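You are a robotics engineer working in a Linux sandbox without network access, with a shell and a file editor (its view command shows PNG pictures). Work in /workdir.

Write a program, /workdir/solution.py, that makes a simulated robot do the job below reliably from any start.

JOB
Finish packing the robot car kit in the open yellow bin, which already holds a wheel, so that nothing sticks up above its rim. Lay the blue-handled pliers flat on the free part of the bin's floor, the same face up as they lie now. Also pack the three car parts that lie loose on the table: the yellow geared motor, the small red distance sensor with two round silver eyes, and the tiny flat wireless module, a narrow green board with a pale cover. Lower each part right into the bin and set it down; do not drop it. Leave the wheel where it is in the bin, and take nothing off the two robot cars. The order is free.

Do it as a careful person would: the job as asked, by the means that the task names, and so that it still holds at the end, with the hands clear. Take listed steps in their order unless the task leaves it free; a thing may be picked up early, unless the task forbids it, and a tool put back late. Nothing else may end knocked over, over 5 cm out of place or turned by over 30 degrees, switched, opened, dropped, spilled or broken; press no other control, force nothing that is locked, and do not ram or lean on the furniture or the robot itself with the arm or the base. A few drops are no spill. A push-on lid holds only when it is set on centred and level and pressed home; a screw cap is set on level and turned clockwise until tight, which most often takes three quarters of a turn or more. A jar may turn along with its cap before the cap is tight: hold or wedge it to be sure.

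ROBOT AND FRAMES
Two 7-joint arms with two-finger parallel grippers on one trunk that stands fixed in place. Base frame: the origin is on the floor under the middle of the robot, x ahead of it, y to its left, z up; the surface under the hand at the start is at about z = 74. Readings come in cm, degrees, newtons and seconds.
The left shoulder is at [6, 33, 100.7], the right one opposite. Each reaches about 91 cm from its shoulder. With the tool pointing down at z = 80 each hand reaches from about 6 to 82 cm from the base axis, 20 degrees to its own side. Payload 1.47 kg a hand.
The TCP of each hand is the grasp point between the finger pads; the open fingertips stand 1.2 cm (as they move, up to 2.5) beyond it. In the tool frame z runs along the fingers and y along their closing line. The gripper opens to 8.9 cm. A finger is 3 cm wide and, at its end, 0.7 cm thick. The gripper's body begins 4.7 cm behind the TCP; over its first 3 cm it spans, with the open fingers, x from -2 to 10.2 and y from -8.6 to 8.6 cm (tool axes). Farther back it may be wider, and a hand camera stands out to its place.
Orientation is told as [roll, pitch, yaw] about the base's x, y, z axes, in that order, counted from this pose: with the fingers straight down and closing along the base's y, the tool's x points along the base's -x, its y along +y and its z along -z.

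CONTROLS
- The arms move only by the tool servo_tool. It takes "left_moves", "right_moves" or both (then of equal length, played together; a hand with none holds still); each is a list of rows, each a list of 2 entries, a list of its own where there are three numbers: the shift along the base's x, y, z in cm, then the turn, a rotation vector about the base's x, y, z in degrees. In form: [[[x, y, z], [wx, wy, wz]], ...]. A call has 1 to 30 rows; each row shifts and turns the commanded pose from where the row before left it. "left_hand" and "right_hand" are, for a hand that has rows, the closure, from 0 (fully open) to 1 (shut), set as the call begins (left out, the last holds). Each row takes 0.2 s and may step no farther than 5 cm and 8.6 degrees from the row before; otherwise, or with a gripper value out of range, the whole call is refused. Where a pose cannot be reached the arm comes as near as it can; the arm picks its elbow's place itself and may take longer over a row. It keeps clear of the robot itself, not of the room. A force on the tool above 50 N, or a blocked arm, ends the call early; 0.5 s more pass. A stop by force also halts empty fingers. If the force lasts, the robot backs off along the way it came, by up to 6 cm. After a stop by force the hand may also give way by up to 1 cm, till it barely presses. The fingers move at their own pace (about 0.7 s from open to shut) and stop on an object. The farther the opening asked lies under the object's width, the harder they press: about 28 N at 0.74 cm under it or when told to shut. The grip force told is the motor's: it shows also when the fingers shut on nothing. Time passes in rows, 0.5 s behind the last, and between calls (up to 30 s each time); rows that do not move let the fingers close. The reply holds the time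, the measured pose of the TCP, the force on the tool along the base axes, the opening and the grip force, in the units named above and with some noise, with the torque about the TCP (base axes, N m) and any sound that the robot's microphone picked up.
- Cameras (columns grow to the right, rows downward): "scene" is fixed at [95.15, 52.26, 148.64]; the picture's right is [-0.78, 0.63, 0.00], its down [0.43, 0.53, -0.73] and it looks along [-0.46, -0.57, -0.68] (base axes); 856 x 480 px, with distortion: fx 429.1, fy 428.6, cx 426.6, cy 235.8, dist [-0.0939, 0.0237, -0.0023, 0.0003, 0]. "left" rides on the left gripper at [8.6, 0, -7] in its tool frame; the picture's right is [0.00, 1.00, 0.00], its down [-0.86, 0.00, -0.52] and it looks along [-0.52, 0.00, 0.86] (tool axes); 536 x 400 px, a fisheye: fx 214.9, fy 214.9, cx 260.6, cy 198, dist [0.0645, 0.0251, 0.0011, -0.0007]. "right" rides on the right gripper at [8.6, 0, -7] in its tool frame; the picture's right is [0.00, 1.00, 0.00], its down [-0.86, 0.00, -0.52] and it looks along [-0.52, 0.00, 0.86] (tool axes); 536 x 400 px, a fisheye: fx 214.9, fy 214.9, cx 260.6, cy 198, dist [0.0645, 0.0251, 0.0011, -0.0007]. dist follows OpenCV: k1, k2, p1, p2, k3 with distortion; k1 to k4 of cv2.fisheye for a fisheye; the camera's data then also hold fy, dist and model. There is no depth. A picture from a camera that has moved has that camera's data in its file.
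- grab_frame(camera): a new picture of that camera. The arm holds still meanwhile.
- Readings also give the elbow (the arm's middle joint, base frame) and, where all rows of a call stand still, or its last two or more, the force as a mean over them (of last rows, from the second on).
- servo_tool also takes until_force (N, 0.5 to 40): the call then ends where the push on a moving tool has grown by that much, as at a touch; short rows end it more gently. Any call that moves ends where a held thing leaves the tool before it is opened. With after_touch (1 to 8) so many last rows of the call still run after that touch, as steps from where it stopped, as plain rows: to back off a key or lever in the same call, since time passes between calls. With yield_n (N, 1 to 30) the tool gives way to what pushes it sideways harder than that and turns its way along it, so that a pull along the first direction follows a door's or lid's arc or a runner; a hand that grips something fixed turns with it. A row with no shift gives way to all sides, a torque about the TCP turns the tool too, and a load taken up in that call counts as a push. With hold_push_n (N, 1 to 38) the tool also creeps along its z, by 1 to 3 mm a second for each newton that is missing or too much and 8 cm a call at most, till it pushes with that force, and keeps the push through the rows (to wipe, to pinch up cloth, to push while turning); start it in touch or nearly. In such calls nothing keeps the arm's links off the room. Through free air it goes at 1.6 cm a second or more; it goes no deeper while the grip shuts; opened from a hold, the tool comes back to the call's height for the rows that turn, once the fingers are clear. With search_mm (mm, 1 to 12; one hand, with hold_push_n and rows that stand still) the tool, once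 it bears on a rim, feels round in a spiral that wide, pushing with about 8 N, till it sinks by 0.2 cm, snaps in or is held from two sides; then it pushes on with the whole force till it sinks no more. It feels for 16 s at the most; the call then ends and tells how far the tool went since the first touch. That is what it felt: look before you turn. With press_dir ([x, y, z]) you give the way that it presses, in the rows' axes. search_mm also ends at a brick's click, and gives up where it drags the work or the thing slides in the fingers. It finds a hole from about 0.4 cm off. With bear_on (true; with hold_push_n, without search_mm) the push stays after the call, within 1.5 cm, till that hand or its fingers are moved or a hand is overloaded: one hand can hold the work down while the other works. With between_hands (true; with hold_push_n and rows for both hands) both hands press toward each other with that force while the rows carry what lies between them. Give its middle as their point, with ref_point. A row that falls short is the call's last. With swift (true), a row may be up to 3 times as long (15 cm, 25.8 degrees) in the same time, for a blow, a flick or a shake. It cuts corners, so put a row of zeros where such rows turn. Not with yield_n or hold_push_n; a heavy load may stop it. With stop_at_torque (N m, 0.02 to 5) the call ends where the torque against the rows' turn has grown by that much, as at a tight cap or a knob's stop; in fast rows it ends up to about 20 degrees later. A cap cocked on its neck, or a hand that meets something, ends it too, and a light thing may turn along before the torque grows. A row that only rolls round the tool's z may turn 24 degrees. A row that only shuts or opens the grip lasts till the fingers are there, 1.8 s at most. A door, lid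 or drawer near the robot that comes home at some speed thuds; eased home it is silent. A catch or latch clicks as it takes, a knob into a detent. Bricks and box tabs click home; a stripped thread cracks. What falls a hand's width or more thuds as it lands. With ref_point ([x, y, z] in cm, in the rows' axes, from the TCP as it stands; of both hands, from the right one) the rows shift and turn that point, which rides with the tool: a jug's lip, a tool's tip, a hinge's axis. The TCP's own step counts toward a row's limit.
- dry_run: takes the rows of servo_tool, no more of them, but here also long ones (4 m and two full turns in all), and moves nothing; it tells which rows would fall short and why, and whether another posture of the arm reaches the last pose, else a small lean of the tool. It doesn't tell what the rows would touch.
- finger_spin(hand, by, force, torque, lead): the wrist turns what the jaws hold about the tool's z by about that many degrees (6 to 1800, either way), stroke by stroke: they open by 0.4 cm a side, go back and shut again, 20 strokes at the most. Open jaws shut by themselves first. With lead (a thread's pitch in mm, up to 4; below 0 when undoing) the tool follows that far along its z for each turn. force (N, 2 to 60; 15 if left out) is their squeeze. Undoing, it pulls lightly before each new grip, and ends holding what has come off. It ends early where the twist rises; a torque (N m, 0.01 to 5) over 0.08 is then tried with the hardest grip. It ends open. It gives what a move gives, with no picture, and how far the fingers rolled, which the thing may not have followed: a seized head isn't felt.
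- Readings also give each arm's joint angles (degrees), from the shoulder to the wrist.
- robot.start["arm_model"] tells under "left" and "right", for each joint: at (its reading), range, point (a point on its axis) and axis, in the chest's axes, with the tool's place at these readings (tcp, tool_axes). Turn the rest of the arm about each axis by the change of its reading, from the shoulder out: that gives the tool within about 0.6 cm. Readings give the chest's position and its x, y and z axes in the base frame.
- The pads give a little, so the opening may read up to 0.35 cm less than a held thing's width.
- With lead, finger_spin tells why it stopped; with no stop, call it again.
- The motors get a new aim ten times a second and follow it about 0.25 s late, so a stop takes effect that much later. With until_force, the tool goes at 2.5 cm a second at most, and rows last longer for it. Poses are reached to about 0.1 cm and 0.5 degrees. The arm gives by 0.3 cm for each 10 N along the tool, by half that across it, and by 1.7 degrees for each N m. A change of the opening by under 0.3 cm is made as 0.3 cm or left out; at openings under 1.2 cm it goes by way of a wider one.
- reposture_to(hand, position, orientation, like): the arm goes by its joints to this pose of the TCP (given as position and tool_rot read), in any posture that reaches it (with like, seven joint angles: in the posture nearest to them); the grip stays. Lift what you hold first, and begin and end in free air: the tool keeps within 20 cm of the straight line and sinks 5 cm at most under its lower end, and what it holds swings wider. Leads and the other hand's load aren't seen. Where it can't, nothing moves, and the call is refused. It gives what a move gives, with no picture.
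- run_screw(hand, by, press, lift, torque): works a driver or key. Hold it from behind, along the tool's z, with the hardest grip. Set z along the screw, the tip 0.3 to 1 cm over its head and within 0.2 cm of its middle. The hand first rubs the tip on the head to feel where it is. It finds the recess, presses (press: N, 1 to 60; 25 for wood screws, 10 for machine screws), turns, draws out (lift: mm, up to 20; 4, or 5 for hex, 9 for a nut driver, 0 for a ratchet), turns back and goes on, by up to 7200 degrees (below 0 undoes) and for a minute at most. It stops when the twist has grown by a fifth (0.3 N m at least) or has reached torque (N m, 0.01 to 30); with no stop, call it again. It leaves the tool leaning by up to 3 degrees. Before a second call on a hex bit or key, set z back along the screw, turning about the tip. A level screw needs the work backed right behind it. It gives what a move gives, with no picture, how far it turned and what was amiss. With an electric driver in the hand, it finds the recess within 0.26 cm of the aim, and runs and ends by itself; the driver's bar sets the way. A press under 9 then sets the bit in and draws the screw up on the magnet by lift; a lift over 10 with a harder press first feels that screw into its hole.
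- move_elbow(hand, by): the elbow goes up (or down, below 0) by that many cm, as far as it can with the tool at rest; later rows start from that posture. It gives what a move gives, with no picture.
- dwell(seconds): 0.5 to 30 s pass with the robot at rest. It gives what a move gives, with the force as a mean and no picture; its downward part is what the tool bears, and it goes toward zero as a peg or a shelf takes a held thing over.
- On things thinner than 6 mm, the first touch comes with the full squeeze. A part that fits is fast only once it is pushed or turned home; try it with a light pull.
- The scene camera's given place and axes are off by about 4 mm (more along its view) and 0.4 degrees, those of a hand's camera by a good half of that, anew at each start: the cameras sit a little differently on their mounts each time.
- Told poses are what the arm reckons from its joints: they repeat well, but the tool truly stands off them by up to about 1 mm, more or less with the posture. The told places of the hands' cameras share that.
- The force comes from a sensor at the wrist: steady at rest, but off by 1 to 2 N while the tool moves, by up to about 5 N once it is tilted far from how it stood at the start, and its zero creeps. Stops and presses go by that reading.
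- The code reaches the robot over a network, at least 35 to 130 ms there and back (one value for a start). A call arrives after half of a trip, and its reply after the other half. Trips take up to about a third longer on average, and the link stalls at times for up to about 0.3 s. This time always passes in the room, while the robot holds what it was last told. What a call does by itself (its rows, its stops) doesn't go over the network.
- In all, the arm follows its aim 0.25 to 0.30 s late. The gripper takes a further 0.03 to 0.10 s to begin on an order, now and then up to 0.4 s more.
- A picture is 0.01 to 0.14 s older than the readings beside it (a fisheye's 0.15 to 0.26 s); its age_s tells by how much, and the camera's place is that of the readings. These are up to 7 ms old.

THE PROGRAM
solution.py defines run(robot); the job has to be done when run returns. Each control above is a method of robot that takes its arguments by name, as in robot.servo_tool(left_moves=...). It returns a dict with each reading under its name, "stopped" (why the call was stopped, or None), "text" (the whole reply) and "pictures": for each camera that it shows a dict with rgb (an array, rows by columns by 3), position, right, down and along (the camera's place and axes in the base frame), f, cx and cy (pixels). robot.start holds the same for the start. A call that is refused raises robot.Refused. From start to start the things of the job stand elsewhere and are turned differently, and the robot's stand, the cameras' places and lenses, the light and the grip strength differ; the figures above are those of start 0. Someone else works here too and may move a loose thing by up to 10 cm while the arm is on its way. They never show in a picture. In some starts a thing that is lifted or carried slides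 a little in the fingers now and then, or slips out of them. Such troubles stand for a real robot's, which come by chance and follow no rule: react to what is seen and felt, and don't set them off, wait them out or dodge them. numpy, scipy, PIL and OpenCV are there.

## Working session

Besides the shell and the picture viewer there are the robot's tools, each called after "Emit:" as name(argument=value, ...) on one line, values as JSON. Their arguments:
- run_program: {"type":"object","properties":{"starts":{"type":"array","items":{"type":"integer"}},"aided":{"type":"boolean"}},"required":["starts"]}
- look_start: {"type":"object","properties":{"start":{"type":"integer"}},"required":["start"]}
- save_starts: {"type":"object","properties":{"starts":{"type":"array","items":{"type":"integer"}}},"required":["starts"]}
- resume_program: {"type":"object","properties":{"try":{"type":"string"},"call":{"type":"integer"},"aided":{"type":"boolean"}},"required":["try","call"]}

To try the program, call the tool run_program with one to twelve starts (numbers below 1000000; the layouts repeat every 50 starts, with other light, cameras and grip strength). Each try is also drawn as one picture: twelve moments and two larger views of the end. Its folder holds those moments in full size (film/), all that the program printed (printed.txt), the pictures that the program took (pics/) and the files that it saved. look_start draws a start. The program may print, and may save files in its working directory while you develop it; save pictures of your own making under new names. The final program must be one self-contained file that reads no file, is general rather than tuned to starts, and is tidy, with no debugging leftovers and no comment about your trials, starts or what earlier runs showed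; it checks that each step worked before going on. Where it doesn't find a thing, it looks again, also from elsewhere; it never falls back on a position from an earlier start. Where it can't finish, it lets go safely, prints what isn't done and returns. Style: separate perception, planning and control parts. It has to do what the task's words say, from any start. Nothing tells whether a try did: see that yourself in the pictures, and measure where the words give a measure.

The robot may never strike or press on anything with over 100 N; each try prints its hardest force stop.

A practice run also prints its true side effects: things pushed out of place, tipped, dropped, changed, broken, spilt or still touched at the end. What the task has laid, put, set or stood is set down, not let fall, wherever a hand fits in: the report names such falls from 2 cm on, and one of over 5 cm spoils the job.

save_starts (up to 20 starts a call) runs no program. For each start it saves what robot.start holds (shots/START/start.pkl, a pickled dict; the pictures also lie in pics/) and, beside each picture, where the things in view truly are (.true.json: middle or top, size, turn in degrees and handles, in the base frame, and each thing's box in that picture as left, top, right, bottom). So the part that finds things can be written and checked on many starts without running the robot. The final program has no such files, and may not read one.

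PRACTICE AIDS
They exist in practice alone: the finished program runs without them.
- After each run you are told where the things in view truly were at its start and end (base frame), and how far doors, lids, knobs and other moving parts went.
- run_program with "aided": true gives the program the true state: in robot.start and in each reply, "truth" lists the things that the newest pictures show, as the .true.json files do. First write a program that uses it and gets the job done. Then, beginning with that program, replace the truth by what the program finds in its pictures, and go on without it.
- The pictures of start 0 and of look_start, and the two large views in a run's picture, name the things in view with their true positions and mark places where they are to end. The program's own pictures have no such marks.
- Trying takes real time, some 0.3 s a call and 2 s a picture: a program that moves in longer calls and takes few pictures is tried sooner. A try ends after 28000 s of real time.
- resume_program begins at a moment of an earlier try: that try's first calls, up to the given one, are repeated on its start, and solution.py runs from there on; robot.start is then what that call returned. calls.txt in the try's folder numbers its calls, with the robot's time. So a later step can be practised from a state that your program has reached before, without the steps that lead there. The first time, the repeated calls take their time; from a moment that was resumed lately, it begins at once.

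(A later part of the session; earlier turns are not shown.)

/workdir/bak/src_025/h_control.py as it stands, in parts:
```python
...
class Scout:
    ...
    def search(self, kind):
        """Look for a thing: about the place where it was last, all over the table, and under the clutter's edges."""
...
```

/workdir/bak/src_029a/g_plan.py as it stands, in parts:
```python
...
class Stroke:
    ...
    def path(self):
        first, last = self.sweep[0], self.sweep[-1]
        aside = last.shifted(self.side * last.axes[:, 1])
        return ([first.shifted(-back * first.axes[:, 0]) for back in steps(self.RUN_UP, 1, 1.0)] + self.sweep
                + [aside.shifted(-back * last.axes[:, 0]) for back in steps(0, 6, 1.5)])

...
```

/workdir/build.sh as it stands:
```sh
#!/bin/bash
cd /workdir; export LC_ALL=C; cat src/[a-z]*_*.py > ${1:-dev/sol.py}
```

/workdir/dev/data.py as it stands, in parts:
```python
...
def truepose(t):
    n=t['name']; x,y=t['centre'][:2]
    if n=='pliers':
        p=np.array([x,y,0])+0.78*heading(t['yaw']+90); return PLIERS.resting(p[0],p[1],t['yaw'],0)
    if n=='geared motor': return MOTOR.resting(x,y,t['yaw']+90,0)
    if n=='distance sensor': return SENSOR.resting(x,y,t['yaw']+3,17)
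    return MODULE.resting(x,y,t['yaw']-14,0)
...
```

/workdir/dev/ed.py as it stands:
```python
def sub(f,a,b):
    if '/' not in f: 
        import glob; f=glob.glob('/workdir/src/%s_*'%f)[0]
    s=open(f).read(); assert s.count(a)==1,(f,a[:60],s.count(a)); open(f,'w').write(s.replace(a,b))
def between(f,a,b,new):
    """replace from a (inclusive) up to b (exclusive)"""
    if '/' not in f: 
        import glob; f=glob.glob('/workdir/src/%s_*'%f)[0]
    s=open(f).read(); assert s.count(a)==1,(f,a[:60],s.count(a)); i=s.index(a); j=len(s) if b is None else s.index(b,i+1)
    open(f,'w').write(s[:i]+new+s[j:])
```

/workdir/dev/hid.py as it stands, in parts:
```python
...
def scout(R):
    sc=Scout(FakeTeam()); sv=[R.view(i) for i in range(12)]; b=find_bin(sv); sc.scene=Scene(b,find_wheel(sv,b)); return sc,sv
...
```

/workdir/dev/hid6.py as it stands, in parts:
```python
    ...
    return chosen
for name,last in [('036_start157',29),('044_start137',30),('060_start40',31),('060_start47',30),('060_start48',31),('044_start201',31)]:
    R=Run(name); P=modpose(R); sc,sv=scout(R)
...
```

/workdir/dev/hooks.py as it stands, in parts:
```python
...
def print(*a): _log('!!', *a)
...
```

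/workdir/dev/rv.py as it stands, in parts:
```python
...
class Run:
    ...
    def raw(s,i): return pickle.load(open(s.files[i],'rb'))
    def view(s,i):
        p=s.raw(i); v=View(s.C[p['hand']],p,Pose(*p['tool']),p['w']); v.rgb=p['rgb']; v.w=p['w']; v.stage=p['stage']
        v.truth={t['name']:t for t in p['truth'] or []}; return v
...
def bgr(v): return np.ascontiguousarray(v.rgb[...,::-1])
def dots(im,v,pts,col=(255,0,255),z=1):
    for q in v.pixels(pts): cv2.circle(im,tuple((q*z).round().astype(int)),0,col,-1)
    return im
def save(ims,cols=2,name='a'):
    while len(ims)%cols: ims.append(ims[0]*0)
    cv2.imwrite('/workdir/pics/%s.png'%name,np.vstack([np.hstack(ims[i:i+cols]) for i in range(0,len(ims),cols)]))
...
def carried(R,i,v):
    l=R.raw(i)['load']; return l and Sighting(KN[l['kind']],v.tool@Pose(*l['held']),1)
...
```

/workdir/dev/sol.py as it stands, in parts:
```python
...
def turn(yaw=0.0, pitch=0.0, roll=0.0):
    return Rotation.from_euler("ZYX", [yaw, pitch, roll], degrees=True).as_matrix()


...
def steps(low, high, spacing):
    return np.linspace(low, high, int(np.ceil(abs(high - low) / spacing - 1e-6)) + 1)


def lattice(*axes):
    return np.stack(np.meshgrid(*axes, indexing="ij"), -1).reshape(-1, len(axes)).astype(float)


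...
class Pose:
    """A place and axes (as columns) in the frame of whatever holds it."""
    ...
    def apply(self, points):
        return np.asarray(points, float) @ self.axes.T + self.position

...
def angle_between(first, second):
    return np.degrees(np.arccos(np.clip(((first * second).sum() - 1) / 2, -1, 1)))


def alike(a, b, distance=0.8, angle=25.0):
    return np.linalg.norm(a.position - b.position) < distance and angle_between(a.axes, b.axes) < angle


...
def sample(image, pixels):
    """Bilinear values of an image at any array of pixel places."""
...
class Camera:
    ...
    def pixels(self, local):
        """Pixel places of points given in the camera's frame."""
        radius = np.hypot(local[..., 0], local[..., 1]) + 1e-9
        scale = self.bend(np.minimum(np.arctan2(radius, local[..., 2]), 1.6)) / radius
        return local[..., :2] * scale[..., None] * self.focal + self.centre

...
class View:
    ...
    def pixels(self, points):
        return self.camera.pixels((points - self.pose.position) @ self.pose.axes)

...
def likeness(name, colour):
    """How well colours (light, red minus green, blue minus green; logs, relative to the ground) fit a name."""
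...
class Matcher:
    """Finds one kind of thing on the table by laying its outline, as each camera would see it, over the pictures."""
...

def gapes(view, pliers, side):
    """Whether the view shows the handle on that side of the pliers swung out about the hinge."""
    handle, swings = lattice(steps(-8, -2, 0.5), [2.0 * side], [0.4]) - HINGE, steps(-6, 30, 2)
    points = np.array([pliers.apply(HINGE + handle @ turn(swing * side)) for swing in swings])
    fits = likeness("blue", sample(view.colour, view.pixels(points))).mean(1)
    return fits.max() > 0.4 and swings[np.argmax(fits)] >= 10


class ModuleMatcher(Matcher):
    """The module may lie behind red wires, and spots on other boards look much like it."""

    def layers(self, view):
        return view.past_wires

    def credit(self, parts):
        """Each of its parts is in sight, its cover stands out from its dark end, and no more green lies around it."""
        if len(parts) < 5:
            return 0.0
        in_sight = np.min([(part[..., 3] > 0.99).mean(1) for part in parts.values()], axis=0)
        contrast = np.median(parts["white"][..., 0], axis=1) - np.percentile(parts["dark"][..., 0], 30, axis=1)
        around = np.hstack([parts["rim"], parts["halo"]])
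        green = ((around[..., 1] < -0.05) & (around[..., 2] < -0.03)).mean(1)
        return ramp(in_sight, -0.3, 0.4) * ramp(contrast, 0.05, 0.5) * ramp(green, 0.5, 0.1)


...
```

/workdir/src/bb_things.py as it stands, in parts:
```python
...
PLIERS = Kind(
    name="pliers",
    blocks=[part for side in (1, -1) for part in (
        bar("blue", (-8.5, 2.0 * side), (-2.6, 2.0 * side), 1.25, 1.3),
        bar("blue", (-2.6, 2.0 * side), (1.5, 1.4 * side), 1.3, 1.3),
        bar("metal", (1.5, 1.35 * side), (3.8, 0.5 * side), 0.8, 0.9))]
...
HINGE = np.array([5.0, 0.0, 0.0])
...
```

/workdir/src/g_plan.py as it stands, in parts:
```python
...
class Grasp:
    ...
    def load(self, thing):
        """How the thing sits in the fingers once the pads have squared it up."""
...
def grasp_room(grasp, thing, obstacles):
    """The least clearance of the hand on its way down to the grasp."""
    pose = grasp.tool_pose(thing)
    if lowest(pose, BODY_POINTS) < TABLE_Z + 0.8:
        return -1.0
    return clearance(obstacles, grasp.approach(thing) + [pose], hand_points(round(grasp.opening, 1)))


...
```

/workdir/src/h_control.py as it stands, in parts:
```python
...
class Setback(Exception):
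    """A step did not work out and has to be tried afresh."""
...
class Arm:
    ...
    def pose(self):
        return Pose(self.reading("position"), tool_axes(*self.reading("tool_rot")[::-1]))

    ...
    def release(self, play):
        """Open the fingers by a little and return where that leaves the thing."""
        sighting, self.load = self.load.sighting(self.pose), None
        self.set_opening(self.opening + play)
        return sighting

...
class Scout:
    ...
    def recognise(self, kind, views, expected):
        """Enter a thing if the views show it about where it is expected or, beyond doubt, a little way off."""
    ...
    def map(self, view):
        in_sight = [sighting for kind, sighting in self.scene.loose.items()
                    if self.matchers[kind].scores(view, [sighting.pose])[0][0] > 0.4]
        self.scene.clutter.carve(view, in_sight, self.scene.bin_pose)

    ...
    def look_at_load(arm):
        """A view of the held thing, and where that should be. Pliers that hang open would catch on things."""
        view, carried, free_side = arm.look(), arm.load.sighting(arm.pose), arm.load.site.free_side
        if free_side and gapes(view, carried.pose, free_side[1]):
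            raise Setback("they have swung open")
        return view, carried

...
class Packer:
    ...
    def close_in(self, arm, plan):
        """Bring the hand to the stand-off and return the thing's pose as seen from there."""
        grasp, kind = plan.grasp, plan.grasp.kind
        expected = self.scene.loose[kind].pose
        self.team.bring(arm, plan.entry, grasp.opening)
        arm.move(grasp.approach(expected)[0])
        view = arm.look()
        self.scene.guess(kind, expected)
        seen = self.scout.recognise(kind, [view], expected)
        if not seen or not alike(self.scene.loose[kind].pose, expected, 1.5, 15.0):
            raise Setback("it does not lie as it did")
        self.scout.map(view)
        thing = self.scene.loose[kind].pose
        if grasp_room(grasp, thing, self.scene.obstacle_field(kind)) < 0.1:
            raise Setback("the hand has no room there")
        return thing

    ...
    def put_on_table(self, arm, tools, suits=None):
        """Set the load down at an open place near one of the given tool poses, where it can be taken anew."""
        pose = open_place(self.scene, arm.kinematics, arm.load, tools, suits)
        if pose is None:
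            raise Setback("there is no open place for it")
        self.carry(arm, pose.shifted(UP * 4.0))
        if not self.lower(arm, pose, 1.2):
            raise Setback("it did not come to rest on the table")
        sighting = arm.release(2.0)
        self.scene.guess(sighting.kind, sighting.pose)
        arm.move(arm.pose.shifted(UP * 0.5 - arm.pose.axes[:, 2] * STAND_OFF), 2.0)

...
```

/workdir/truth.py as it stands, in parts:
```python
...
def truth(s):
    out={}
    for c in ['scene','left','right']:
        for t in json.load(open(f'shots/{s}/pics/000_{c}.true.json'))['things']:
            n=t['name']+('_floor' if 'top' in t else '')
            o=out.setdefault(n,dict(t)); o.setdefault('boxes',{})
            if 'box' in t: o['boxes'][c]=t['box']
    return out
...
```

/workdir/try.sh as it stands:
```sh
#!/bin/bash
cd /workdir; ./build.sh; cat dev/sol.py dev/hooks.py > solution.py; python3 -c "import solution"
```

View /workdir/pics/a.png

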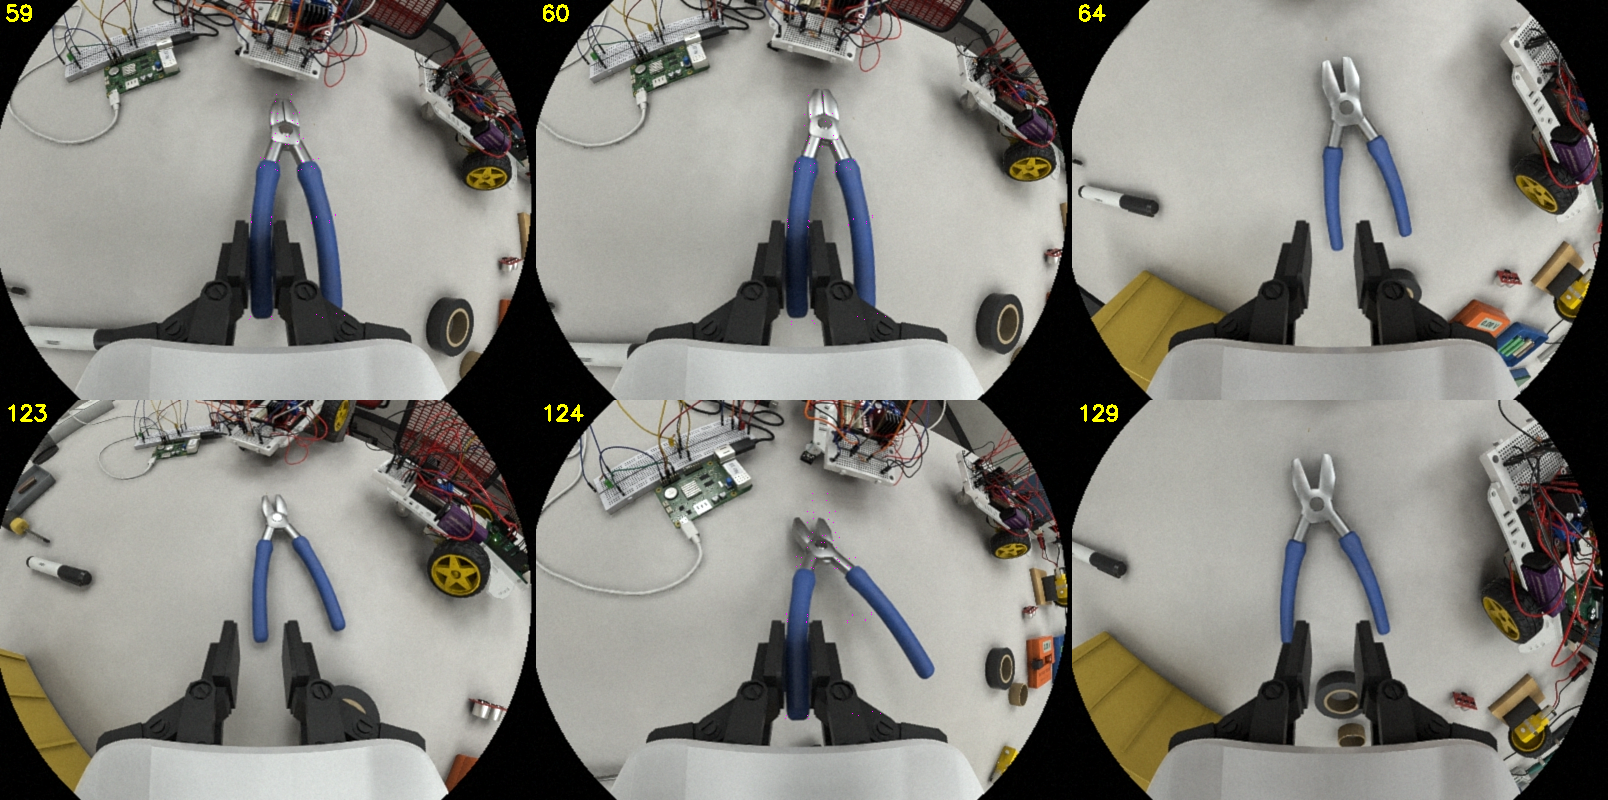

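```bash
cd /workdir/dev; cat > e5.py <<'EOF'
from ed import *
between('d','''def gapes(''','''class ModuleMatcher''','''def handle_pose(view, pliers, side):
    """The pliers' pose swung about their hinge until the handle on that side lies where the view shows it."""
    def swung(swing):
        return pliers @ Pose(HINGE, turn(-side * swing)) @ Pose(-HINGE, np.eye(3))

    handle, swings = lattice(steps(-8, -2, 0.5), [2.0 * side], [0.4]), steps(-6, 36, 1)
    points = np.array([swung(swing).apply(handle) for swing in swings])
    fits = likeness("blue", sample(view.colour, view.pixels(points))).mean(1)
    swing = swings[fits >= 0.85 * fits.max()].mean()
    return swung(swing) if fits.max() > 0.4 and swing > 4 else pliers


''')
sub('h','''        if free_side and gapes(view, carried.pose, free_side[1]):''','''        if free_side and not alike(handle_pose(view, carried.pose, free_side[1]), carried.pose, np.inf, 10.0):''')
between('h','''        seen = self.scout.recognise(kind, [view], expected)''','''        if grasp_room(grasp, thing, self.scene''','''        seen = self.scout.recognise(kind, [view], expected)
        thing = self.scene.loose[kind].pose
        if grasp.site.free_side:
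            thing, expected = (handle_pose(view, pose, -grasp.site.free_side[1]) for pose in (thing, expected))
        if not seen or not alike(thing, expected, 1.5, 15.0):
            raise Setback("it does not lie as it did")
        self.scout.map(view)
''')
sub('h','''        sighting = arm.release(2.0)''','''        sighting = arm.release(1.0 if arm.load.kind is PLIERS else 2.0)''')
EOF
python3 e5.py; cd ..; ./build.sh; cd dev; grep -n -A22 "def close_in" ../src/h_control.py; cat > t_e.py <<'EOF'
from rv import *
R=Run('060_start48'); M=Matcher(PLIERS)
ims=[]
for i in (58,64,109,123,129,143):
    v=R.view(i); im=bgr(v).copy(); P=M.search([v],lambda p:True,[truepose(v.truth['pliers'])])[0].pose
    for side,col in ((1,(255,0,255)),(-1,(0,255,255))):
        H=handle_pose(v,P,side); print(i,side,'%.1f'%angle_between(H.axes,P.axes))
        dots(im,v,H.apply(lattice(steps(-8,1,0.25),[1.4*side,2.6*side],[0.])),col)
    cv2.putText(im,str(i),(5,20),0,0.7,(0,255,255),2); ims.append(im)
save(ims,3)
# held pliers in all runs: swing distribution
import os
out=[]
for d in sorted(glob.glob('/workdir/runs/05[78]*')+glob.glob('/workdir/runs/060*')):
    R=Run(os.path.basename(d))
    for i in range(len(R.files)):
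        r=R.raw(i)
        if r['load'] and r['load']['kind']=='pliers':
            v=R.view(i); c=carried(R,i,v); side=-np.sign(r['load']['site'][1])
            out.append(round(angle_between(handle_pose(v,c.pose,side).axes,c.pose.axes)))
print(out)
EOF
python3 t_e.py
```

```text
438:    def close_in(self, arm, plan):
439-        """Bring the hand to the stand-off and return the thing's pose as seen from there."""
440-        grasp, kind = plan.grasp, plan.grasp.kind
441-        expected = self.scene.loose[kind].pose
442-        self.team.bring(arm, plan.entry, grasp.opening)
443-        arm.move(grasp.approach(expected)[0])
444-        view = arm.look()
445-        self.scene.guess(kind, expected)
446-        seen = self.scout.recognise(kind, [view], expected)
447-        thing = self.scene.loose[kind].pose
448-        if grasp.site.free_side:
449-            thing, expected = (handle_pose(view, pose, -grasp.site.free_side[1]) for pose in (thing, expected))
450-        if not seen or not alike(thing, expected, 1.5, 15.0):
451-            raise Setback("it does not lie as it did")
452-        self.scout.map(view)
453-        if grasp_room(grasp, thing, self.scene.obstacle_field(kind)) < 0.1:
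454-            raise Setback("the hand has no room there")
455-        return thing
456-
457-    def pinch(self, arm, grasp, thing):
458-        """Go down until the fingertips touch the surface, then close on the thing and lift it a little.
459-
460-        The pliers are heavy for one handle, so that is taken as deep as can be.
58 1 0.0
58 -1 0.0
64 1 12.0
64 -1 0.0
109 1 11.0
109 -1 0.0
123 1 12.0
123 -1 0.0
129 1 24.0
129 -1 0.0
143 1 0.0
143 -1 24.5
[0, 0, 0, 0, 0, 0, 0, 0, 0, 0, 0, 0, 0, 0, 0, 0, 0, 0, 0, 0, 0, 0, 0, 0, 0, 0, 0, 0, 0, 0, 0, 0, 0, 0, 0, 0, 0, 0, 0, 0, 0, 0, 0, 0, 0, 0, 0, 0, 0, 0, 0, 0, 0, 0, 17, 17, 16, 16, 16, 16, 0]
```

View /workdir/pics/a.png

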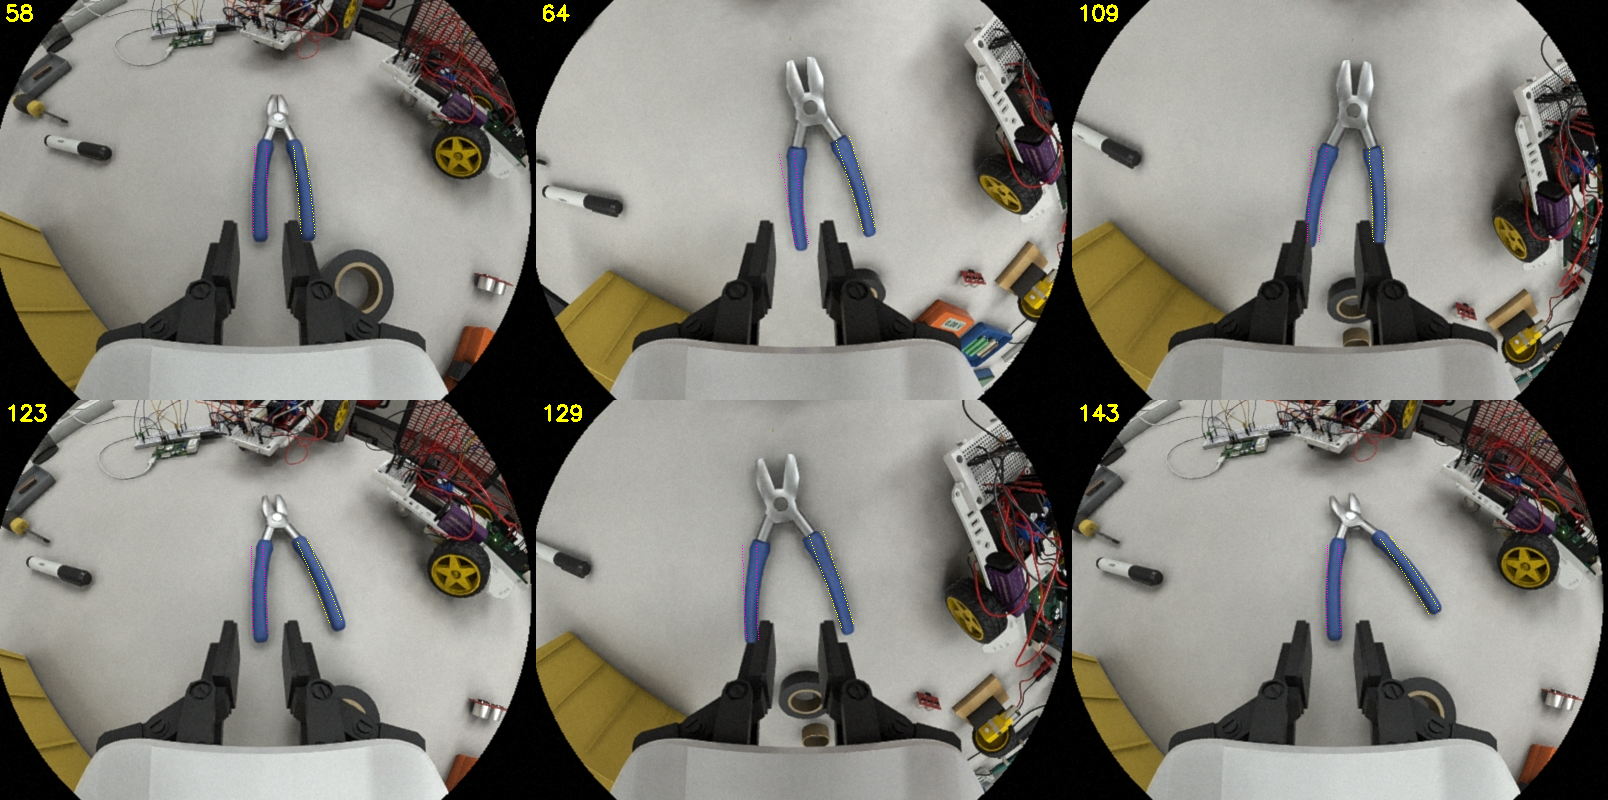

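```bash
cd /workdir; sed -i 's/lattice(steps(-8, -2, 0.5), \[2.0 \* side\], \[0.4\])/lattice(steps(-6.5, -1, 0.5), [2.0 * side], [0.4])/' src/d_match.py; ./try.sh; cat dev/l.sh dev/lg.sh
```

```text
#!/bin/bash
/workdir/dev/lg.sh $1 | grep -v "^  \(gear\|dist\) . w[0-9.]* s[-0-9]* t[-0-9]* l[-0-9]* st[0-9.]*$" | cut -c1-330
#!/bin/bash
# short digest of runs: lg.sh 016
for d in /workdir/runs/$1*; do echo "== $(basename $d) $(tail -1 $d/log.txt | cut -d']' -f1)]"; 
python3 - $d/log.txt <<'PY'
import sys,re
out=[]
for l in open(sys.argv[1]):
    m=re.match(r'\[ *(\d+)\|(\d+)\] +(.*)',l)
    if not m: continue
    n,t=m.group(2),m.group(3)
    if t.startswith('plan'):
        g=re.search(r'plan (\w+) (\w)\w+ site \[.* (\S+) *\] flip \S+ skew (\S+) tilt (\S+) lean (\S+) play \S+ strain (\S+) cost \S+ lvl (\S+) -> (.*)',t)
        out.append('\n  %s %s w%s s%s t%s l%s st%s%s%s'%(g[1][:4],g[2],g[3],g[4],g[5],g[6],g[7],'' if g[8]=='0.4' else ' L'+g[8],(' FETCH' if 'FETCH' in g[9] else '')+(g[9][g[9].index(' SLIDE'):] if 'SLIDE' in g[9] else '')))
    elif t.startswith('close_in'): out.append(' c'+t.split()[1]+':'+t.split()[2])
    elif t.startswith('lower'): out.append(' low%s%s'%('' if 'True' in t else '-FAIL',t.split()[3]))
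    elif t.startswith('held'):
        e=re.search(r'err \[(.*?)\] (\S+) tilt (\S+)/(\S+)',t)
        if e:
            v=[float(x) for x in e[1].split()]
            if max(map(abs,v))>.45 or abs(float(e[2]))>8: out.append(' HELD(%s)'%t[5:])
    elif t.startswith('setback'): out.append(' <%s @%s>'%(t[8:],n))
    elif t.startswith('STOP'): out.append(' STOP@%s(%s)'%(n,t[5:110]))
    elif t.startswith('search'): out.append(' '+t)
    elif t.startswith('confirm'): out.append(' ok:'+t.split()[2])
    elif t.startswith('!!') and ':' not in t: out.append(' '+t)
print(''.join(out)[1:])
PY
done
```

Emit:
run_program(starts=[40,42,47,48,90,97,98], aided=true)

```text
start 40: the program ran to its end; ended at 478 s after 233 calls; force stops 0; side effects: none; picture: runs/061_start40/film.png
truly, at the start (base frame, cm): pliers middle [50.1, 9.8, 74.8], turned -149.0 degrees; parts bin top [31.0, 15.0, 74.4], turned 0.0 degrees; wireless module middle [81.6, 16.1, 74.3], turned 103.0 degrees; parts bin middle [31.0, 15.0, 80.2], turned 0.0 degrees; geared motor middle [36.5, -25.3, 75.1], turned 125.0 degrees; distance sensor middle [64.5, 12.3, 74.9], turned -13.0 degrees; marker pen middle [48.0, 31.0, 74.9], turned -70.0 degrees; cross screwdriver middle [47.5, 48.0, 75.5], turned -78.0 degrees; spare wheel middle [34.4, 20.5, 75.6], turned -90.0 degrees; empty tape core middle [48.5, -10.5, 74.9], turned -90.0 degrees; jumper wire middle [77.1, 37.7, 81.0]; computer power plug middle [70.1, 36.2, 74.4], turned -54.0 degrees; tester plunger middle [52.5, -17.3, 75.9], slid to -0.0 (shut 0.0, open 0.8); jumper wire middle [77.9, 17.3, 82.7]; jumper wire middle [79.1, 34.8, 80.0]; insulating tape middle [54.0, -4.0, 74.9], turned -90.0 degrees
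truly, at the end (base frame, cm): pliers middle [28.9, 14.3, 75.2], turned 85.0 degrees; parts bin top [31.0, 15.0, 74.4], turned 0.0 degrees; wireless module middle [81.6, 16.1, 74.3], turned 103.0 degrees; parts bin middle [31.0, 15.0, 80.2], turned 0.0 degrees; geared motor middle [34.4, 14.4, 75.5], turned 90.0 degrees; distance sensor middle [34.6, 10.8, 75.3], turned -4.0 degrees; sponge middle [38.5, -59.0, 75.6]; cross screwdriver middle [47.5, 48.0, 75.5], turned -78.0 degrees; alkaline battery middle [50.5, -45.4, 75.1], turned 0.0 degrees; rechargeable battery middle [50.5, -40.0, 75.1], turned 0.0 degrees; alkaline battery middle [51.1, -42.7, 75.1], turned 0.0 degrees; blue battery tray middle [50.5, -40.0, 75.1], turned -90.0 degrees; rechargeable battery middle [51.1, -37.3, 75.1], turned 0.0 degrees; spare wheel middle [34.4, 20.5, 75.6], turned -90.0 degrees; rechargeable battery middle [50.5, -34.6, 75.1], turned 0.0 degrees; marker pen middle [48.0, 31.0, 74.9], turned -70.0 degrees
truly, parts that move: tester plunger slides from 0 (shut) to 8 (open) mm: -0 at the start, -0 to -0 on the way, -0 at the end; test wheel turns from 0 (shut) to 360 (open) degrees: -0 at the start, -0 to -0 on the way, -0 at the end; voltage dial turns from 0 (shut) to 270 (open) degrees: 0 at the start, 0 to 0 on the way, 0 at the end; supply switch turns from -12 (shut) to 12 (open) degrees: -12 at the start, -12 to -12 on the way, -12 at the end; station switch turns from -12 (shut) to 12 (open) degrees: -12 at the start, -12 to -12 on the way, -12 at the end; temperature dial turns from 0 (shut) to 270 (open) degrees: 0 at the start, 0 to 0 on the way, 0 at the end; caster wheel turns from 0 (shut) to 360 (open) degrees: 2.8 at the start, 2.8 to 2.8 on the way, 2.8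 at the end; upload button slides from 0 (shut) to 1 (open) mm: -0 at the start, -0 to -0 on the way, -0 at the end

start 42: the program ran to its end; ended at 340 s after 144 calls; force stops 0; side effects: none; picture: runs/061_start42/film.png
truly, at the start (base frame, cm): pliers middle [61.9, 1.8, 74.8], turned -89.0 degrees; parts bin top [46.0, 15.0, 74.4], turned 0.0 degrees; wireless module middle [83.8, 15.4, 74.3], turned -141.0 degrees; parts bin middle [46.0, 15.0, 80.2], turned 0.0 degrees; geared motor middle [57.5, -17.2, 75.1], turned -76.0 degrees; distance sensor middle [75.1, 13.9, 74.9], turned -15.0 degrees; empty tape core middle [63.5, -10.5, 74.9], turned -90.0 degrees; spare wheel middle [49.4, 20.5, 75.6], turned -90.0 degrees; tester plunger middle [67.5, -17.3, 75.9], slid to -0.0 (shut 0.0, open 0.8)
truly, at the end (base frame, cm): pliers middle [42.4, 13.4, 75.2], turned -86.0 degrees; parts bin top [46.0, 15.0, 74.4], turned 0.0 degrees; wireless module middle [47.9, 8.1, 74.7], turned 84.0 degrees; parts bin middle [46.0, 15.0, 80.2], turned 0.0 degrees; geared motor middle [49.3, 14.1, 75.5], turned -127.0 degrees; distance sensor middle [48.0, 10.7, 75.5], turned -62.0 degrees
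truly, parts that move: tester plunger slides from 0 (shut) to 8 (open) mm: -0 at the start, -0 to -0 on the way, -0 at the end; test wheel turns from 0 (shut) to 360 (open) degrees: -0 at the start, -0 to -0 on the way, -0 at the end; voltage dial turns from 0 (shut) to 270 (open) degrees: 0 at the start, 0 to 0 on the way, 0 at the end; supply switch turns from -12 (shut) to 12 (open) degrees: -12 at the start, -12 to -12 on the way, -12 at the end; caster wheel turns from 0 (shut) to 360 (open) degrees: 2.8 at the start, 2.8 to 2.8 on the way, 2.8 at the end; drive wheel turns from 0 (shut) to 360 (open) degrees: -0 at the start, -0 to -0 on the way, -0 at the end

start 47: the program ran to its end; ended at 485 s after 240 calls; force stops 0; side effects: none; picture: runs/061_start47/film.png
truly, at the start (base frame, cm): pliers middle [57.7, 13.3, 74.8], turned -2.0 degrees; parts bin top [36.0, 10.0, 74.4], turned 0.0 degrees; wireless module middle [87.3, 18.6, 74.3], turned -76.0 degrees; parts bin middle [36.0, 10.0, 80.2], turned 0.0 degrees; geared motor middle [36.9, -15.9, 75.1], turned -96.0 degrees; distance sensor middle [72.2, 8.3, 74.9], turned -46.0 degrees; spare wheel middle [39.4, 15.5, 75.6], turned -90.0 degrees; empty tape core middle [53.5, -15.5, 74.9], turned -90.0 degrees; marker pen middle [53.0, 26.0, 74.9], turned -70.0 degrees; insulating tape middle [59.0, -9.0, 74.9], turned -90.0 degrees; tester plunger middle [57.5, -22.3, 75.9], slid to -0.0 (shut 0.0, open 0.8); battery tester middle [57.5, -26.5, 75.3], turned -90.0 degrees; cross screwdriver middle [52.5, 43.0, 75.5], turned -78.0 degrees
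truly, at the end (base frame, cm): pliers middle [33.9, 9.0, 75.2], turned 85.0 degrees; parts bin top [36.0, 10.0, 74.4], turned 0.0 degrees; wireless module middle [87.3, 18.6, 74.3], turned -76.0 degrees; parts bin middle [36.0, 10.0, 80.2], turned 0.0 degrees; geared motor middle [39.3, 9.5, 75.5], turned 90.0 degrees; distance sensor middle [39.6, 5.9, 75.3], turned -4.0 degrees; kitchen scale tare button middle [32.4, 68.5, 75.9], slid to -0.0 (shut 0.0, open 0.2); sponge middle [43.5, -64.0, 75.6]; cross screwdriver middle [52.5, 43.0, 75.5], turned -78.0 degrees; rechargeable battery middle [55.5, -45.0, 75.1], turned 0.0 degrees; alkaline battery middle [55.5, -50.4, 75.1], turned 0.0 degrees; rechargeable battery middle [55.5, -39.6, 75.1], turned 0.0 degrees; alkaline battery middle [56.1, -47.7, 75.1], turned 0.0 degrees; rechargeable battery middle [56.1, -42.3, 75.1], turned 0.0 degrees; blue battery tray middle [55.5, -45.0, 75.1], turned -90.0 degrees
truly, parts that move: tester plunger slides from 0 (shut) to 8 (open) mm: -0 at the start, -0 to -0 on the way, -0 at the end; kitchen scale tare button slides from 0 (shut) to 2 (open) mm: -0 at the start, -0 to -0 on the way, -0 at the end; test wheel turns from 0 (shut) to 360 (open) degrees: -0 at the start, -0 to -0 on the way, -0 at the end; voltage dial turns from 0 (shut) to 270 (open) degrees: 0 at the start, 0 to 0 on the way, 0 at the end; supply switch turns from -12 (shut) to 12 (open) degrees: -12 at the start, -12 to -12 on the way, -12 at the end; upload button slides from 0 (shut) to 1 (open) mm: -0 at the start, -0 to -0 on the way, -0 at the end; drive wheel turns from 0 (shut) to 360 (open) degrees: -0 at the start, -0 to -0 on the way, -0 at the end; run button slides from 0 (shut) to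 2 (open) mm: -0 at the start, -0 to -0 on the way, -0 at the end

start 48: the program ran to its end; ended at 2067 s after 1135 calls; force stops 0; side effects: none; picture: runs/061_start48/film.png
truly, at the start (base frame, cm): pliers middle [52.8, 9.0, 74.8], turned 178.0 degrees; parts bin top [31.0, 15.0, 74.4], turned 0.0 degrees; wireless module middle [81.8, 24.3, 74.3], turned -10.0 degrees; parts bin middle [31.0, 15.0, 80.2], turned 0.0 degrees; geared motor middle [37.2, -6.6, 75.1], turned -135.0 degrees; distance sensor middle [62.1, -18.5, 74.9], turned -79.0 degrees; empty tape core middle [48.5, -10.5, 74.9], turned -90.0 degrees; tester plunger middle [52.5, -17.3, 75.9], slid to -0.0 (shut 0.0, open 0.8); insulating tape middle [54.0, -4.0, 74.9], turned -90.0 degrees; battery tester middle [52.5, -21.5, 75.3], turned -90.0 degrees; spare wheel middle [34.4, 20.5, 75.6], turned -90.0 degrees
truly, at the end (base frame, cm): pliers middle [27.4, 13.3, 75.2], turned -86.0 degrees; parts bin top [31.0, 15.0, 74.4], turned 0.0 degrees; wireless module middle [81.8, 24.3, 74.3], turned -10.0 degrees; parts bin middle [31.0, 15.0, 80.2], turned 0.0 degrees; geared motor middle [34.2, 14.5, 75.5], turned -90.0 degrees; distance sensor middle [34.5, 10.9, 75.3], turned 176.0 degrees; sponge middle [38.5, -59.0, 75.6]; cross screwdriver middle [47.5, 48.0, 75.5], turned -78.0 degrees; alkaline battery middle [50.5, -45.4, 75.1], turned 0.0 degrees; rechargeable battery middle [50.5, -40.0, 75.1], turned 0.0 degrees; alkaline battery middle [51.1, -42.7, 75.1], turned 0.0 degrees; blue battery tray middle [50.5, -40.0, 75.1], turned -90.0 degrees; rechargeable battery middle [51.1, -37.3, 75.1], turned 0.0 degrees; spare wheel middle [34.4, 20.5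, 75.6], turned -90.0 degrees; rechargeable battery middle [50.5, -34.6, 75.1], turned 0.0 degrees; marker pen middle [48.0, 31.0, 74.9], turned -70.0 degrees
truly, parts that move: tester plunger slides from 0 (shut) to 8 (open) mm: -0 at the start, -0 to -0 on the way, -0 at the end; test wheel turns from 0 (shut) to 360 (open) degrees: -0 at the start, -0 to -0 on the way, -0 at the end; voltage dial turns from 0 (shut) to 270 (open) degrees: 0 at the start, 0 to 0 on the way, 0 at the end; supply switch turns from -12 (shut) to 12 (open) degrees: -12 at the start, -12 to -12 on the way, -12 at the end; station switch turns from -12 (shut) to 12 (open) degrees: -12 at the start, -12 to -12 on the way, -12 at the end; caster wheel turns from 0 (shut) to 360 (open) degrees: 2.8 at the start, -85.4 to 100.7 on the way, 100.7 at the end; upload button slides from 0 (shut) to 1 (open) mm: -0 at the start, -0 to -0 on the way, -0 at the end; drive wheel turns from 0 (shut) to 360 (open) degrees: -0 at the start, -0 to -0 on the way, -0 at the end

start 90: the program ran to its end; ended at 787 s after 419 calls; force stops 0; side effects: none; picture: runs/061_start90/film.png
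truly, at the start (base frame, cm): pliers middle [50.1, 9.8, 74.8], turned -149.0 degrees; parts bin top [31.0, 15.0, 74.4], turned 0.0 degrees; wireless module middle [81.6, 16.1, 74.3], turned 103.0 degrees; parts bin middle [31.0, 15.0, 80.2], turned 0.0 degrees; geared motor middle [36.5, -25.3, 75.1], turned 125.0 degrees; distance sensor middle [64.5, 12.3, 74.9], turned -13.0 degrees; spare wheel middle [34.4, 20.5, 75.6], turned -90.0 degrees; marker pen middle [48.0, 31.0, 74.9], turned -70.0 degrees; cross screwdriver middle [47.5, 48.0, 75.5], turned -78.0 degrees; empty tape core middle [48.5, -10.5, 74.9], turned -90.0 degrees; tester plunger middle [52.5, -17.3, 75.9], slid to -0.0 (shut 0.0, open 0.8); insulating tape middle [54.0, -4.0, 74.9], turned -90.0 degrees; jumper wire middle [77.1, -7.5, 86.1]; battery tester middle [52.5, -21.5, 75.3], turned -90.0 degrees; jumper wire middle [78.8, -7.5, 86.9]; jumper wire middle [77.5, -7.9, 85.4]
truly, at the end (base frame, cm): pliers middle [27.3, 13.4, 75.2], turned -86.0 degrees; parts bin top [31.0, 15.0, 74.4], turned 0.0 degrees; wireless module middle [81.6, 16.1, 74.3], turned 103.0 degrees; parts bin middle [31.0, 15.0, 80.2], turned 0.0 degrees; geared motor middle [34.3, 14.7, 75.5], turned 90.0 degrees; distance sensor middle [34.6, 10.8, 75.3], turned -4.0 degrees; sponge middle [38.5, -59.0, 75.6]; cross screwdriver middle [47.5, 48.0, 75.5], turned -78.0 degrees; alkaline battery middle [50.5, -45.4, 75.1], turned 0.0 degrees; rechargeable battery middle [50.5, -40.0, 75.1], turned 0.0 degrees; alkaline battery middle [51.1, -42.7, 75.1], turned 0.0 degrees; blue battery tray middle [50.5, -40.0, 75.1], turned -90.0 degrees; spare wheel middle [34.4, 20.7, 75.6], turned -91.0 degrees; rechargeable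 battery middle [51.1, -37.3, 75.1], turned 0.0 degrees; rechargeable battery middle [50.5, -34.6, 75.1], turned 0.0 degrees; marker pen middle [48.0, 31.0, 74.9], turned -70.0 degrees
truly, parts that move: tester plunger slides from 0 (shut) to 8 (open) mm: -0 at the start, -0 to -0 on the way, -0 at the end; test wheel turns from 0 (shut) to 360 (open) degrees: -0 at the start, -0 to -0 on the way, -0 at the end; voltage dial turns from 0 (shut) to 270 (open) degrees: 0 at the start, 0 to 0 on the way, 0 at the end; supply switch turns from -12 (shut) to 12 (open) degrees: -12 at the start, -12 to -12 on the way, -12 at the end; station switch turns from -12 (shut) to 12 (open) degrees: -12 at the start, -12 to -12 on the way, -12 at the end; caster wheel turns from 0 (shut) to 360 (open) degrees: 2.8 at the start, 2.8 to 118.9 on the way, 118.9 at the end; upload button slides from 0 (shut) to 1 (open) mm: -0 at the start, -0 to -0 on the way, -0 at the end; drive wheel turns from 0 (shut) to 360 (open) degrees: -0 at the start, -0 to -0 on the way, -0 at the end

start 97: the program ran to its end; ended at 476 s after 234 calls; force stops 0; side effects: none; picture: runs/061_start97/film.png
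truly, at the start (base frame, cm): pliers middle [57.7, 13.3, 74.8], turned -2.0 degrees; parts bin top [36.0, 10.0, 74.4], turned 0.0 degrees; wireless module middle [87.3, 18.6, 74.3], turned -76.0 degrees; parts bin middle [36.0, 10.0, 80.2], turned 0.0 degrees; geared motor middle [36.9, -15.9, 75.1], turned -96.0 degrees; distance sensor middle [72.2, 8.3, 74.9], turned -46.0 degrees; spare wheel middle [39.4, 15.5, 75.6], turned -90.0 degrees; empty tape core middle [53.5, -15.5, 74.9], turned -90.0 degrees; marker pen middle [53.0, 26.0, 74.9], turned -70.0 degrees; insulating tape middle [59.0, -9.0, 74.9], turned -90.0 degrees; tester plunger middle [57.5, -22.3, 75.9], slid to -0.0 (shut 0.0, open 0.8); battery tester middle [57.5, -26.5, 75.3], turned -90.0 degrees; cross screwdriver middle [52.5, 43.0, 75.5], turned -78.0 degrees
truly, at the end (base frame, cm): pliers middle [33.9, 8.8, 75.2], turned 85.0 degrees; parts bin top [36.0, 10.0, 74.4], turned 0.0 degrees; wireless module middle [87.3, 18.6, 74.3], turned -76.0 degrees; parts bin middle [36.0, 10.0, 80.2], turned 0.0 degrees; geared motor middle [39.3, 9.5, 75.5], turned 90.0 degrees; distance sensor middle [39.5, 5.7, 75.3], turned -4.0 degrees; kitchen scale tare button middle [32.4, 68.5, 75.9], slid to -0.0 (shut 0.0, open 0.2); sponge middle [43.5, -64.0, 75.6]; cross screwdriver middle [52.5, 43.0, 75.5], turned -78.0 degrees; rechargeable battery middle [55.5, -45.0, 75.1], turned 0.0 degrees; alkaline battery middle [55.5, -50.4, 75.1], turned 0.0 degrees; rechargeable battery middle [55.5, -39.6, 75.1], turned 0.0 degrees; alkaline battery middle [56.1, -47.7, 75.1], turned 0.0 degrees; rechargeable battery middle [56.1, -42.3, 75.1], turned 0.0 degrees; blue battery tray middle [55.5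, -45.0, 75.1], turned -90.0 degrees
truly, parts that move: tester plunger slides from 0 (shut) to 8 (open) mm: -0 at the start, -0 to -0 on the way, -0 at the end; kitchen scale tare button slides from 0 (shut) to 2 (open) mm: -0 at the start, -0 to -0 on the way, -0 at the end; test wheel turns from 0 (shut) to 360 (open) degrees: -0 at the start, -0 to -0 on the way, -0 at the end; voltage dial turns from 0 (shut) to 270 (open) degrees: 0 at the start, 0 to 0 on the way, 0 at the end; supply switch turns from -12 (shut) to 12 (open) degrees: -12 at the start, -12 to -12 on the way, -12 at the end; upload button slides from 0 (shut) to 1 (open) mm: -0 at the start, -0 to -0 on the way, -0 at the end; caster wheel turns from 0 (shut) to 360 (open) degrees: 2.8 at the start, 2.8 to 2.8 on the way, 2.8 at the end; drive wheel turns from 0 (shut) to 360 (open) degrees: -0 at the start, -0 to -0 on the way, -0 at the end

start 98: the program ran to its end; ended at 516 s after 254 calls; force stops 0; side effects: none; picture: runs/061_start98/film.png
truly, at the start (base frame, cm): pliers middle [52.8, 9.0, 74.8], turned 178.0 degrees; parts bin top [31.0, 15.0, 74.4], turned 0.0 degrees; wireless module middle [81.8, 24.3, 74.3], turned -10.0 degrees; parts bin middle [31.0, 15.0, 80.2], turned 0.0 degrees; geared motor middle [37.2, -6.6, 75.1], turned -135.0 degrees; distance sensor middle [62.1, -18.5, 74.9], turned -79.0 degrees; spare wheel middle [34.4, 20.5, 75.6], turned -90.0 degrees; marker pen middle [48.0, 31.0, 74.9], turned -70.0 degrees; empty tape core middle [48.5, -10.5, 74.9], turned -90.0 degrees; tester plunger middle [52.5, -17.3, 75.9], slid to -0.0 (shut 0.0, open 0.8); insulating tape middle [54.0, -4.0, 74.9], turned -90.0 degrees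; battery tester middle [52.5, -21.5, 75.3], turned -90.0 degrees
truly, at the end (base frame, cm): pliers middle [27.5, 13.3, 75.2], turned -84.0 degrees; parts bin top [31.0, 15.0, 74.4], turned 0.0 degrees; wireless module middle [81.8, 24.3, 74.3], turned -10.0 degrees; parts bin middle [31.0, 15.0, 80.2], turned 0.0 degrees; geared motor middle [34.3, 13.7, 75.5], turned -51.0 degrees; distance sensor middle [34.7, 9.0, 75.3], turned 176.0 degrees; sponge middle [38.5, -59.0, 75.6]; cross screwdriver middle [47.5, 48.0, 75.5], turned -78.0 degrees; alkaline battery middle [50.5, -45.4, 75.1], turned 0.0 degrees; rechargeable battery middle [50.5, -40.0, 75.1], turned 0.0 degrees; alkaline battery middle [51.1, -42.7, 75.1], turned 0.0 degrees; blue battery tray middle [50.5, -40.0, 75.1], turned -90.0 degrees; rechargeable battery middle [51.1, -37.3, 75.1], turned 0.0 degrees; spare wheel middle [34.4, 20.5, 75.6], turned -90.0 degrees; rechargeable battery middle [50.5, -34.6, 75.1], turned 0.0 degrees; marker pen middle [48.0, 31.0, 74.9], turned -70.0 degrees
truly, parts that move: tester plunger slides from 0 (shut) to 8 (open) mm: -0 at the start, -0 to -0 on the way, -0 at the end; test wheel turns from 0 (shut) to 360 (open) degrees: -0 at the start, -0 to -0 on the way, -0 at the end; voltage dial turns from 0 (shut) to 270 (open) degrees: 0 at the start, 0 to 0 on the way, 0 at the end; supply switch turns from -12 (shut) to 12 (open) degrees: -12 at the start, -12 to -12 on the way, -12 at the end; station switch turns from -12 (shut) to 12 (open) degrees: -12 at the start, -12 to -12 on the way, -12 at the end; temperature dial turns from 0 (shut) to 270 (open) degrees: 0 at the start, 0 to 0 on the way, 0 at the end; caster wheel turns from 0 (shut)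 to 360 (open) degrees: 2.8 at the start, 2.8 to 2.8 on the way, 2.8 at the end; upload button slides from 0 (shut) to 1 (open) mm: -0 at the start, -0 to -0 on the way, -0 at the end
```

```bash
cd /workdir; for s in 40 47 97 98 90 48; do echo == $s; grep -E "search|!!|setback|pushes" runs/061_start$s/log.txt | cut -c1-190 | head -40; done
```

```text
== 40
[266|153]   setback it is not to be seen in search
[266|153] search #12-38 -
[266|153] !! wireless module: it is not to be seen
[478|233] !! Not done: wireless module
== 47
[275|159]   setback it is not to be seen in search
[275|159] search #12-39 -
[275|159] !! wireless module: it is not to be seen
[484|240] !! Not done: wireless module
== 97
[263|154]   setback it is not to be seen in search
[263|154] search #12-38 -
[263|154] !! wireless module: it is not to be seen
[476|234] !! Not done: wireless module
== 98
[268|153]   setback it is not to be seen in search
[268|153] search #12-38 -
[268|153] !! wireless module: it is not to be seen
[375|190]   setback the fingers closed to 0.0 cm in pinch
[379|192] !! geared motor: the fingers closed to 0.0 cm
[392|203] search #43-45 0.78 [ 32.06 -12.95]
[516|254] !! Not done: wireless module
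== 90
[201|128] search #12-33 0.67 [82.07 16.32]
[412|207] !! RAKE l u-3 tilt -13 Sweep [50, 6, 1, 6.2, 20, 10, 9] from [82.1 16.3] to [84.9 10.9]
[445|243]   setback they push the clutter along in 
[453|245] pushes [0.  0.  0.  0.  0.  0.  0.  0.  0.  0.  0.  0.  0.  0.  2.7]
[453|246] !! car moved max 2.7 end 3.0
[454|248] !! pliers: they push the clutter along
[486|266] search #50-52 0.92 [49.21  9.71]
[531|284] !! LAID READY left 1.92 -20 50 0.00 [52.24  9.79]
[570|310] search #54-59 0.69 [81.85 16.32]
[647|356]   setback there is no room for the hand at it in 
[647|356] !! wireless module: there is no room for the hand at it
[665|367] search #71-73 0.92 [52.16  9.97]
[787|419] !! Not done: wireless module
== 48
[195|127] search #12-33 0.57 [82.01 24.21]
[367|188] !! LAID READY left 2.0 55 10 0.00 [61.28  8.15]
[459|240] search #55-57 0.92 [61.48  8.2 ]
[500|251] !! RAKE l u-5 tilt 47 Sweep [10, 12, -1, 6.2, 60, 13, 15] from [82.  24.2] to [71.8 30.6]
[527|283]   setback they push the clutter along in 
[534|285] pushes [0.  0.  0.  0.  0.  0.  0.  0.  0.  0.  0.  0.1 0.8 1.4]
[534|286] !! car moved max 1.4 end 1.4
[535|288] !! pliers: they push the clutter along
[565|305] search #61-63 0.78 [63.2   8.31]
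[603|322] !! LAID READY left 2.0 55 10 0.00 [62.76  8.24]
[640|348] search #65-70 0.60 [82.08 24.28]
[732|400] search #81-83 0.92 [62.59  8.02]
[783|411] !! RAKE l u-3 tilt 41 Pull [-5, 12, 13, 12, 6] from [82.1 24.3] to [70.1 25.3]
[814|451]   setback they push the clutter along in 
[824|454] pushes [1.4 1.4 1.4 1.4 1.4 1.4 1.4 1.4 1.4 1.4 1.4 1.4 1.4 1.4 1.4 1.4 1.5 2.2]
[824|455] !! car moved max 2.2 end 2.2
[825|457] !! pliers: they push the clutter along
[855|474] search #87-89 0.92 [64.6   6.84]
[896|491] !! LAID READY left 1.92 55 -5 0.00 [67.27 11.23]
[930|517] search #91-96 0.67 [82.08 24.24]
[1032|569] search #107-109 0.93 [67.38 11.23]
[1083|580] !! RAKE l u-3 tilt -8 Pull [25, 15, 13, 12, 6] from [82.1 24.2] to [68.5 17.9]
[1111|618]   setback they push the clutter along in 
[1121|622] pushes [2.2 2.2 2.2 2.2 2.2 2.2 2.2 2.2 2.2 2.2 2.2 2.2 2.2 2.  1.9 2.3 3. ]
[1121|623] !! car moved max 3.0 end 0.7
[1122|625] !! pliers: they push the clutter along
[1162|643] search #113-115 0.90 [65.84 19.74]
[1203|660] !! LAID READY left 1.92 -20 25 0.00 [65.71 20.36]
[1241|686] search #117-122 0.61 [82.08 24.21]
[1346|744] search #134-136 0.93 [65.97 20.4 ]
[1396|755] !! RAKE l u-3 tilt 34 Pull [-15, 15, 13, 11, 6] from [82.1 24.2] to [67.6 28.1]
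[1425|780]   setback they push the clutter along in 
[1430|782] pushes [0.5 0.5 0.5 0.5 0.5 0.5 0.5 0.9 1.6]
[1430|783] !! car moved max 1.6 end 0.7
[1431|785] !! pliers: they push the clutter along
[1436|787]   setback reposture_to was refused: it found no way there; nothing mov in carry
[1436|788]   setback reposture_to was refused: it found no way there; nothing mov in carry
[1655|930] search #144-171 0.81 [65.15 28.38]
[1699|949] !! LAID READY left -1.92 48 -15 0.00 [61.25 30.85]
[1758|995] search #173-184 0.58 [ 82.37 -16.58]
```

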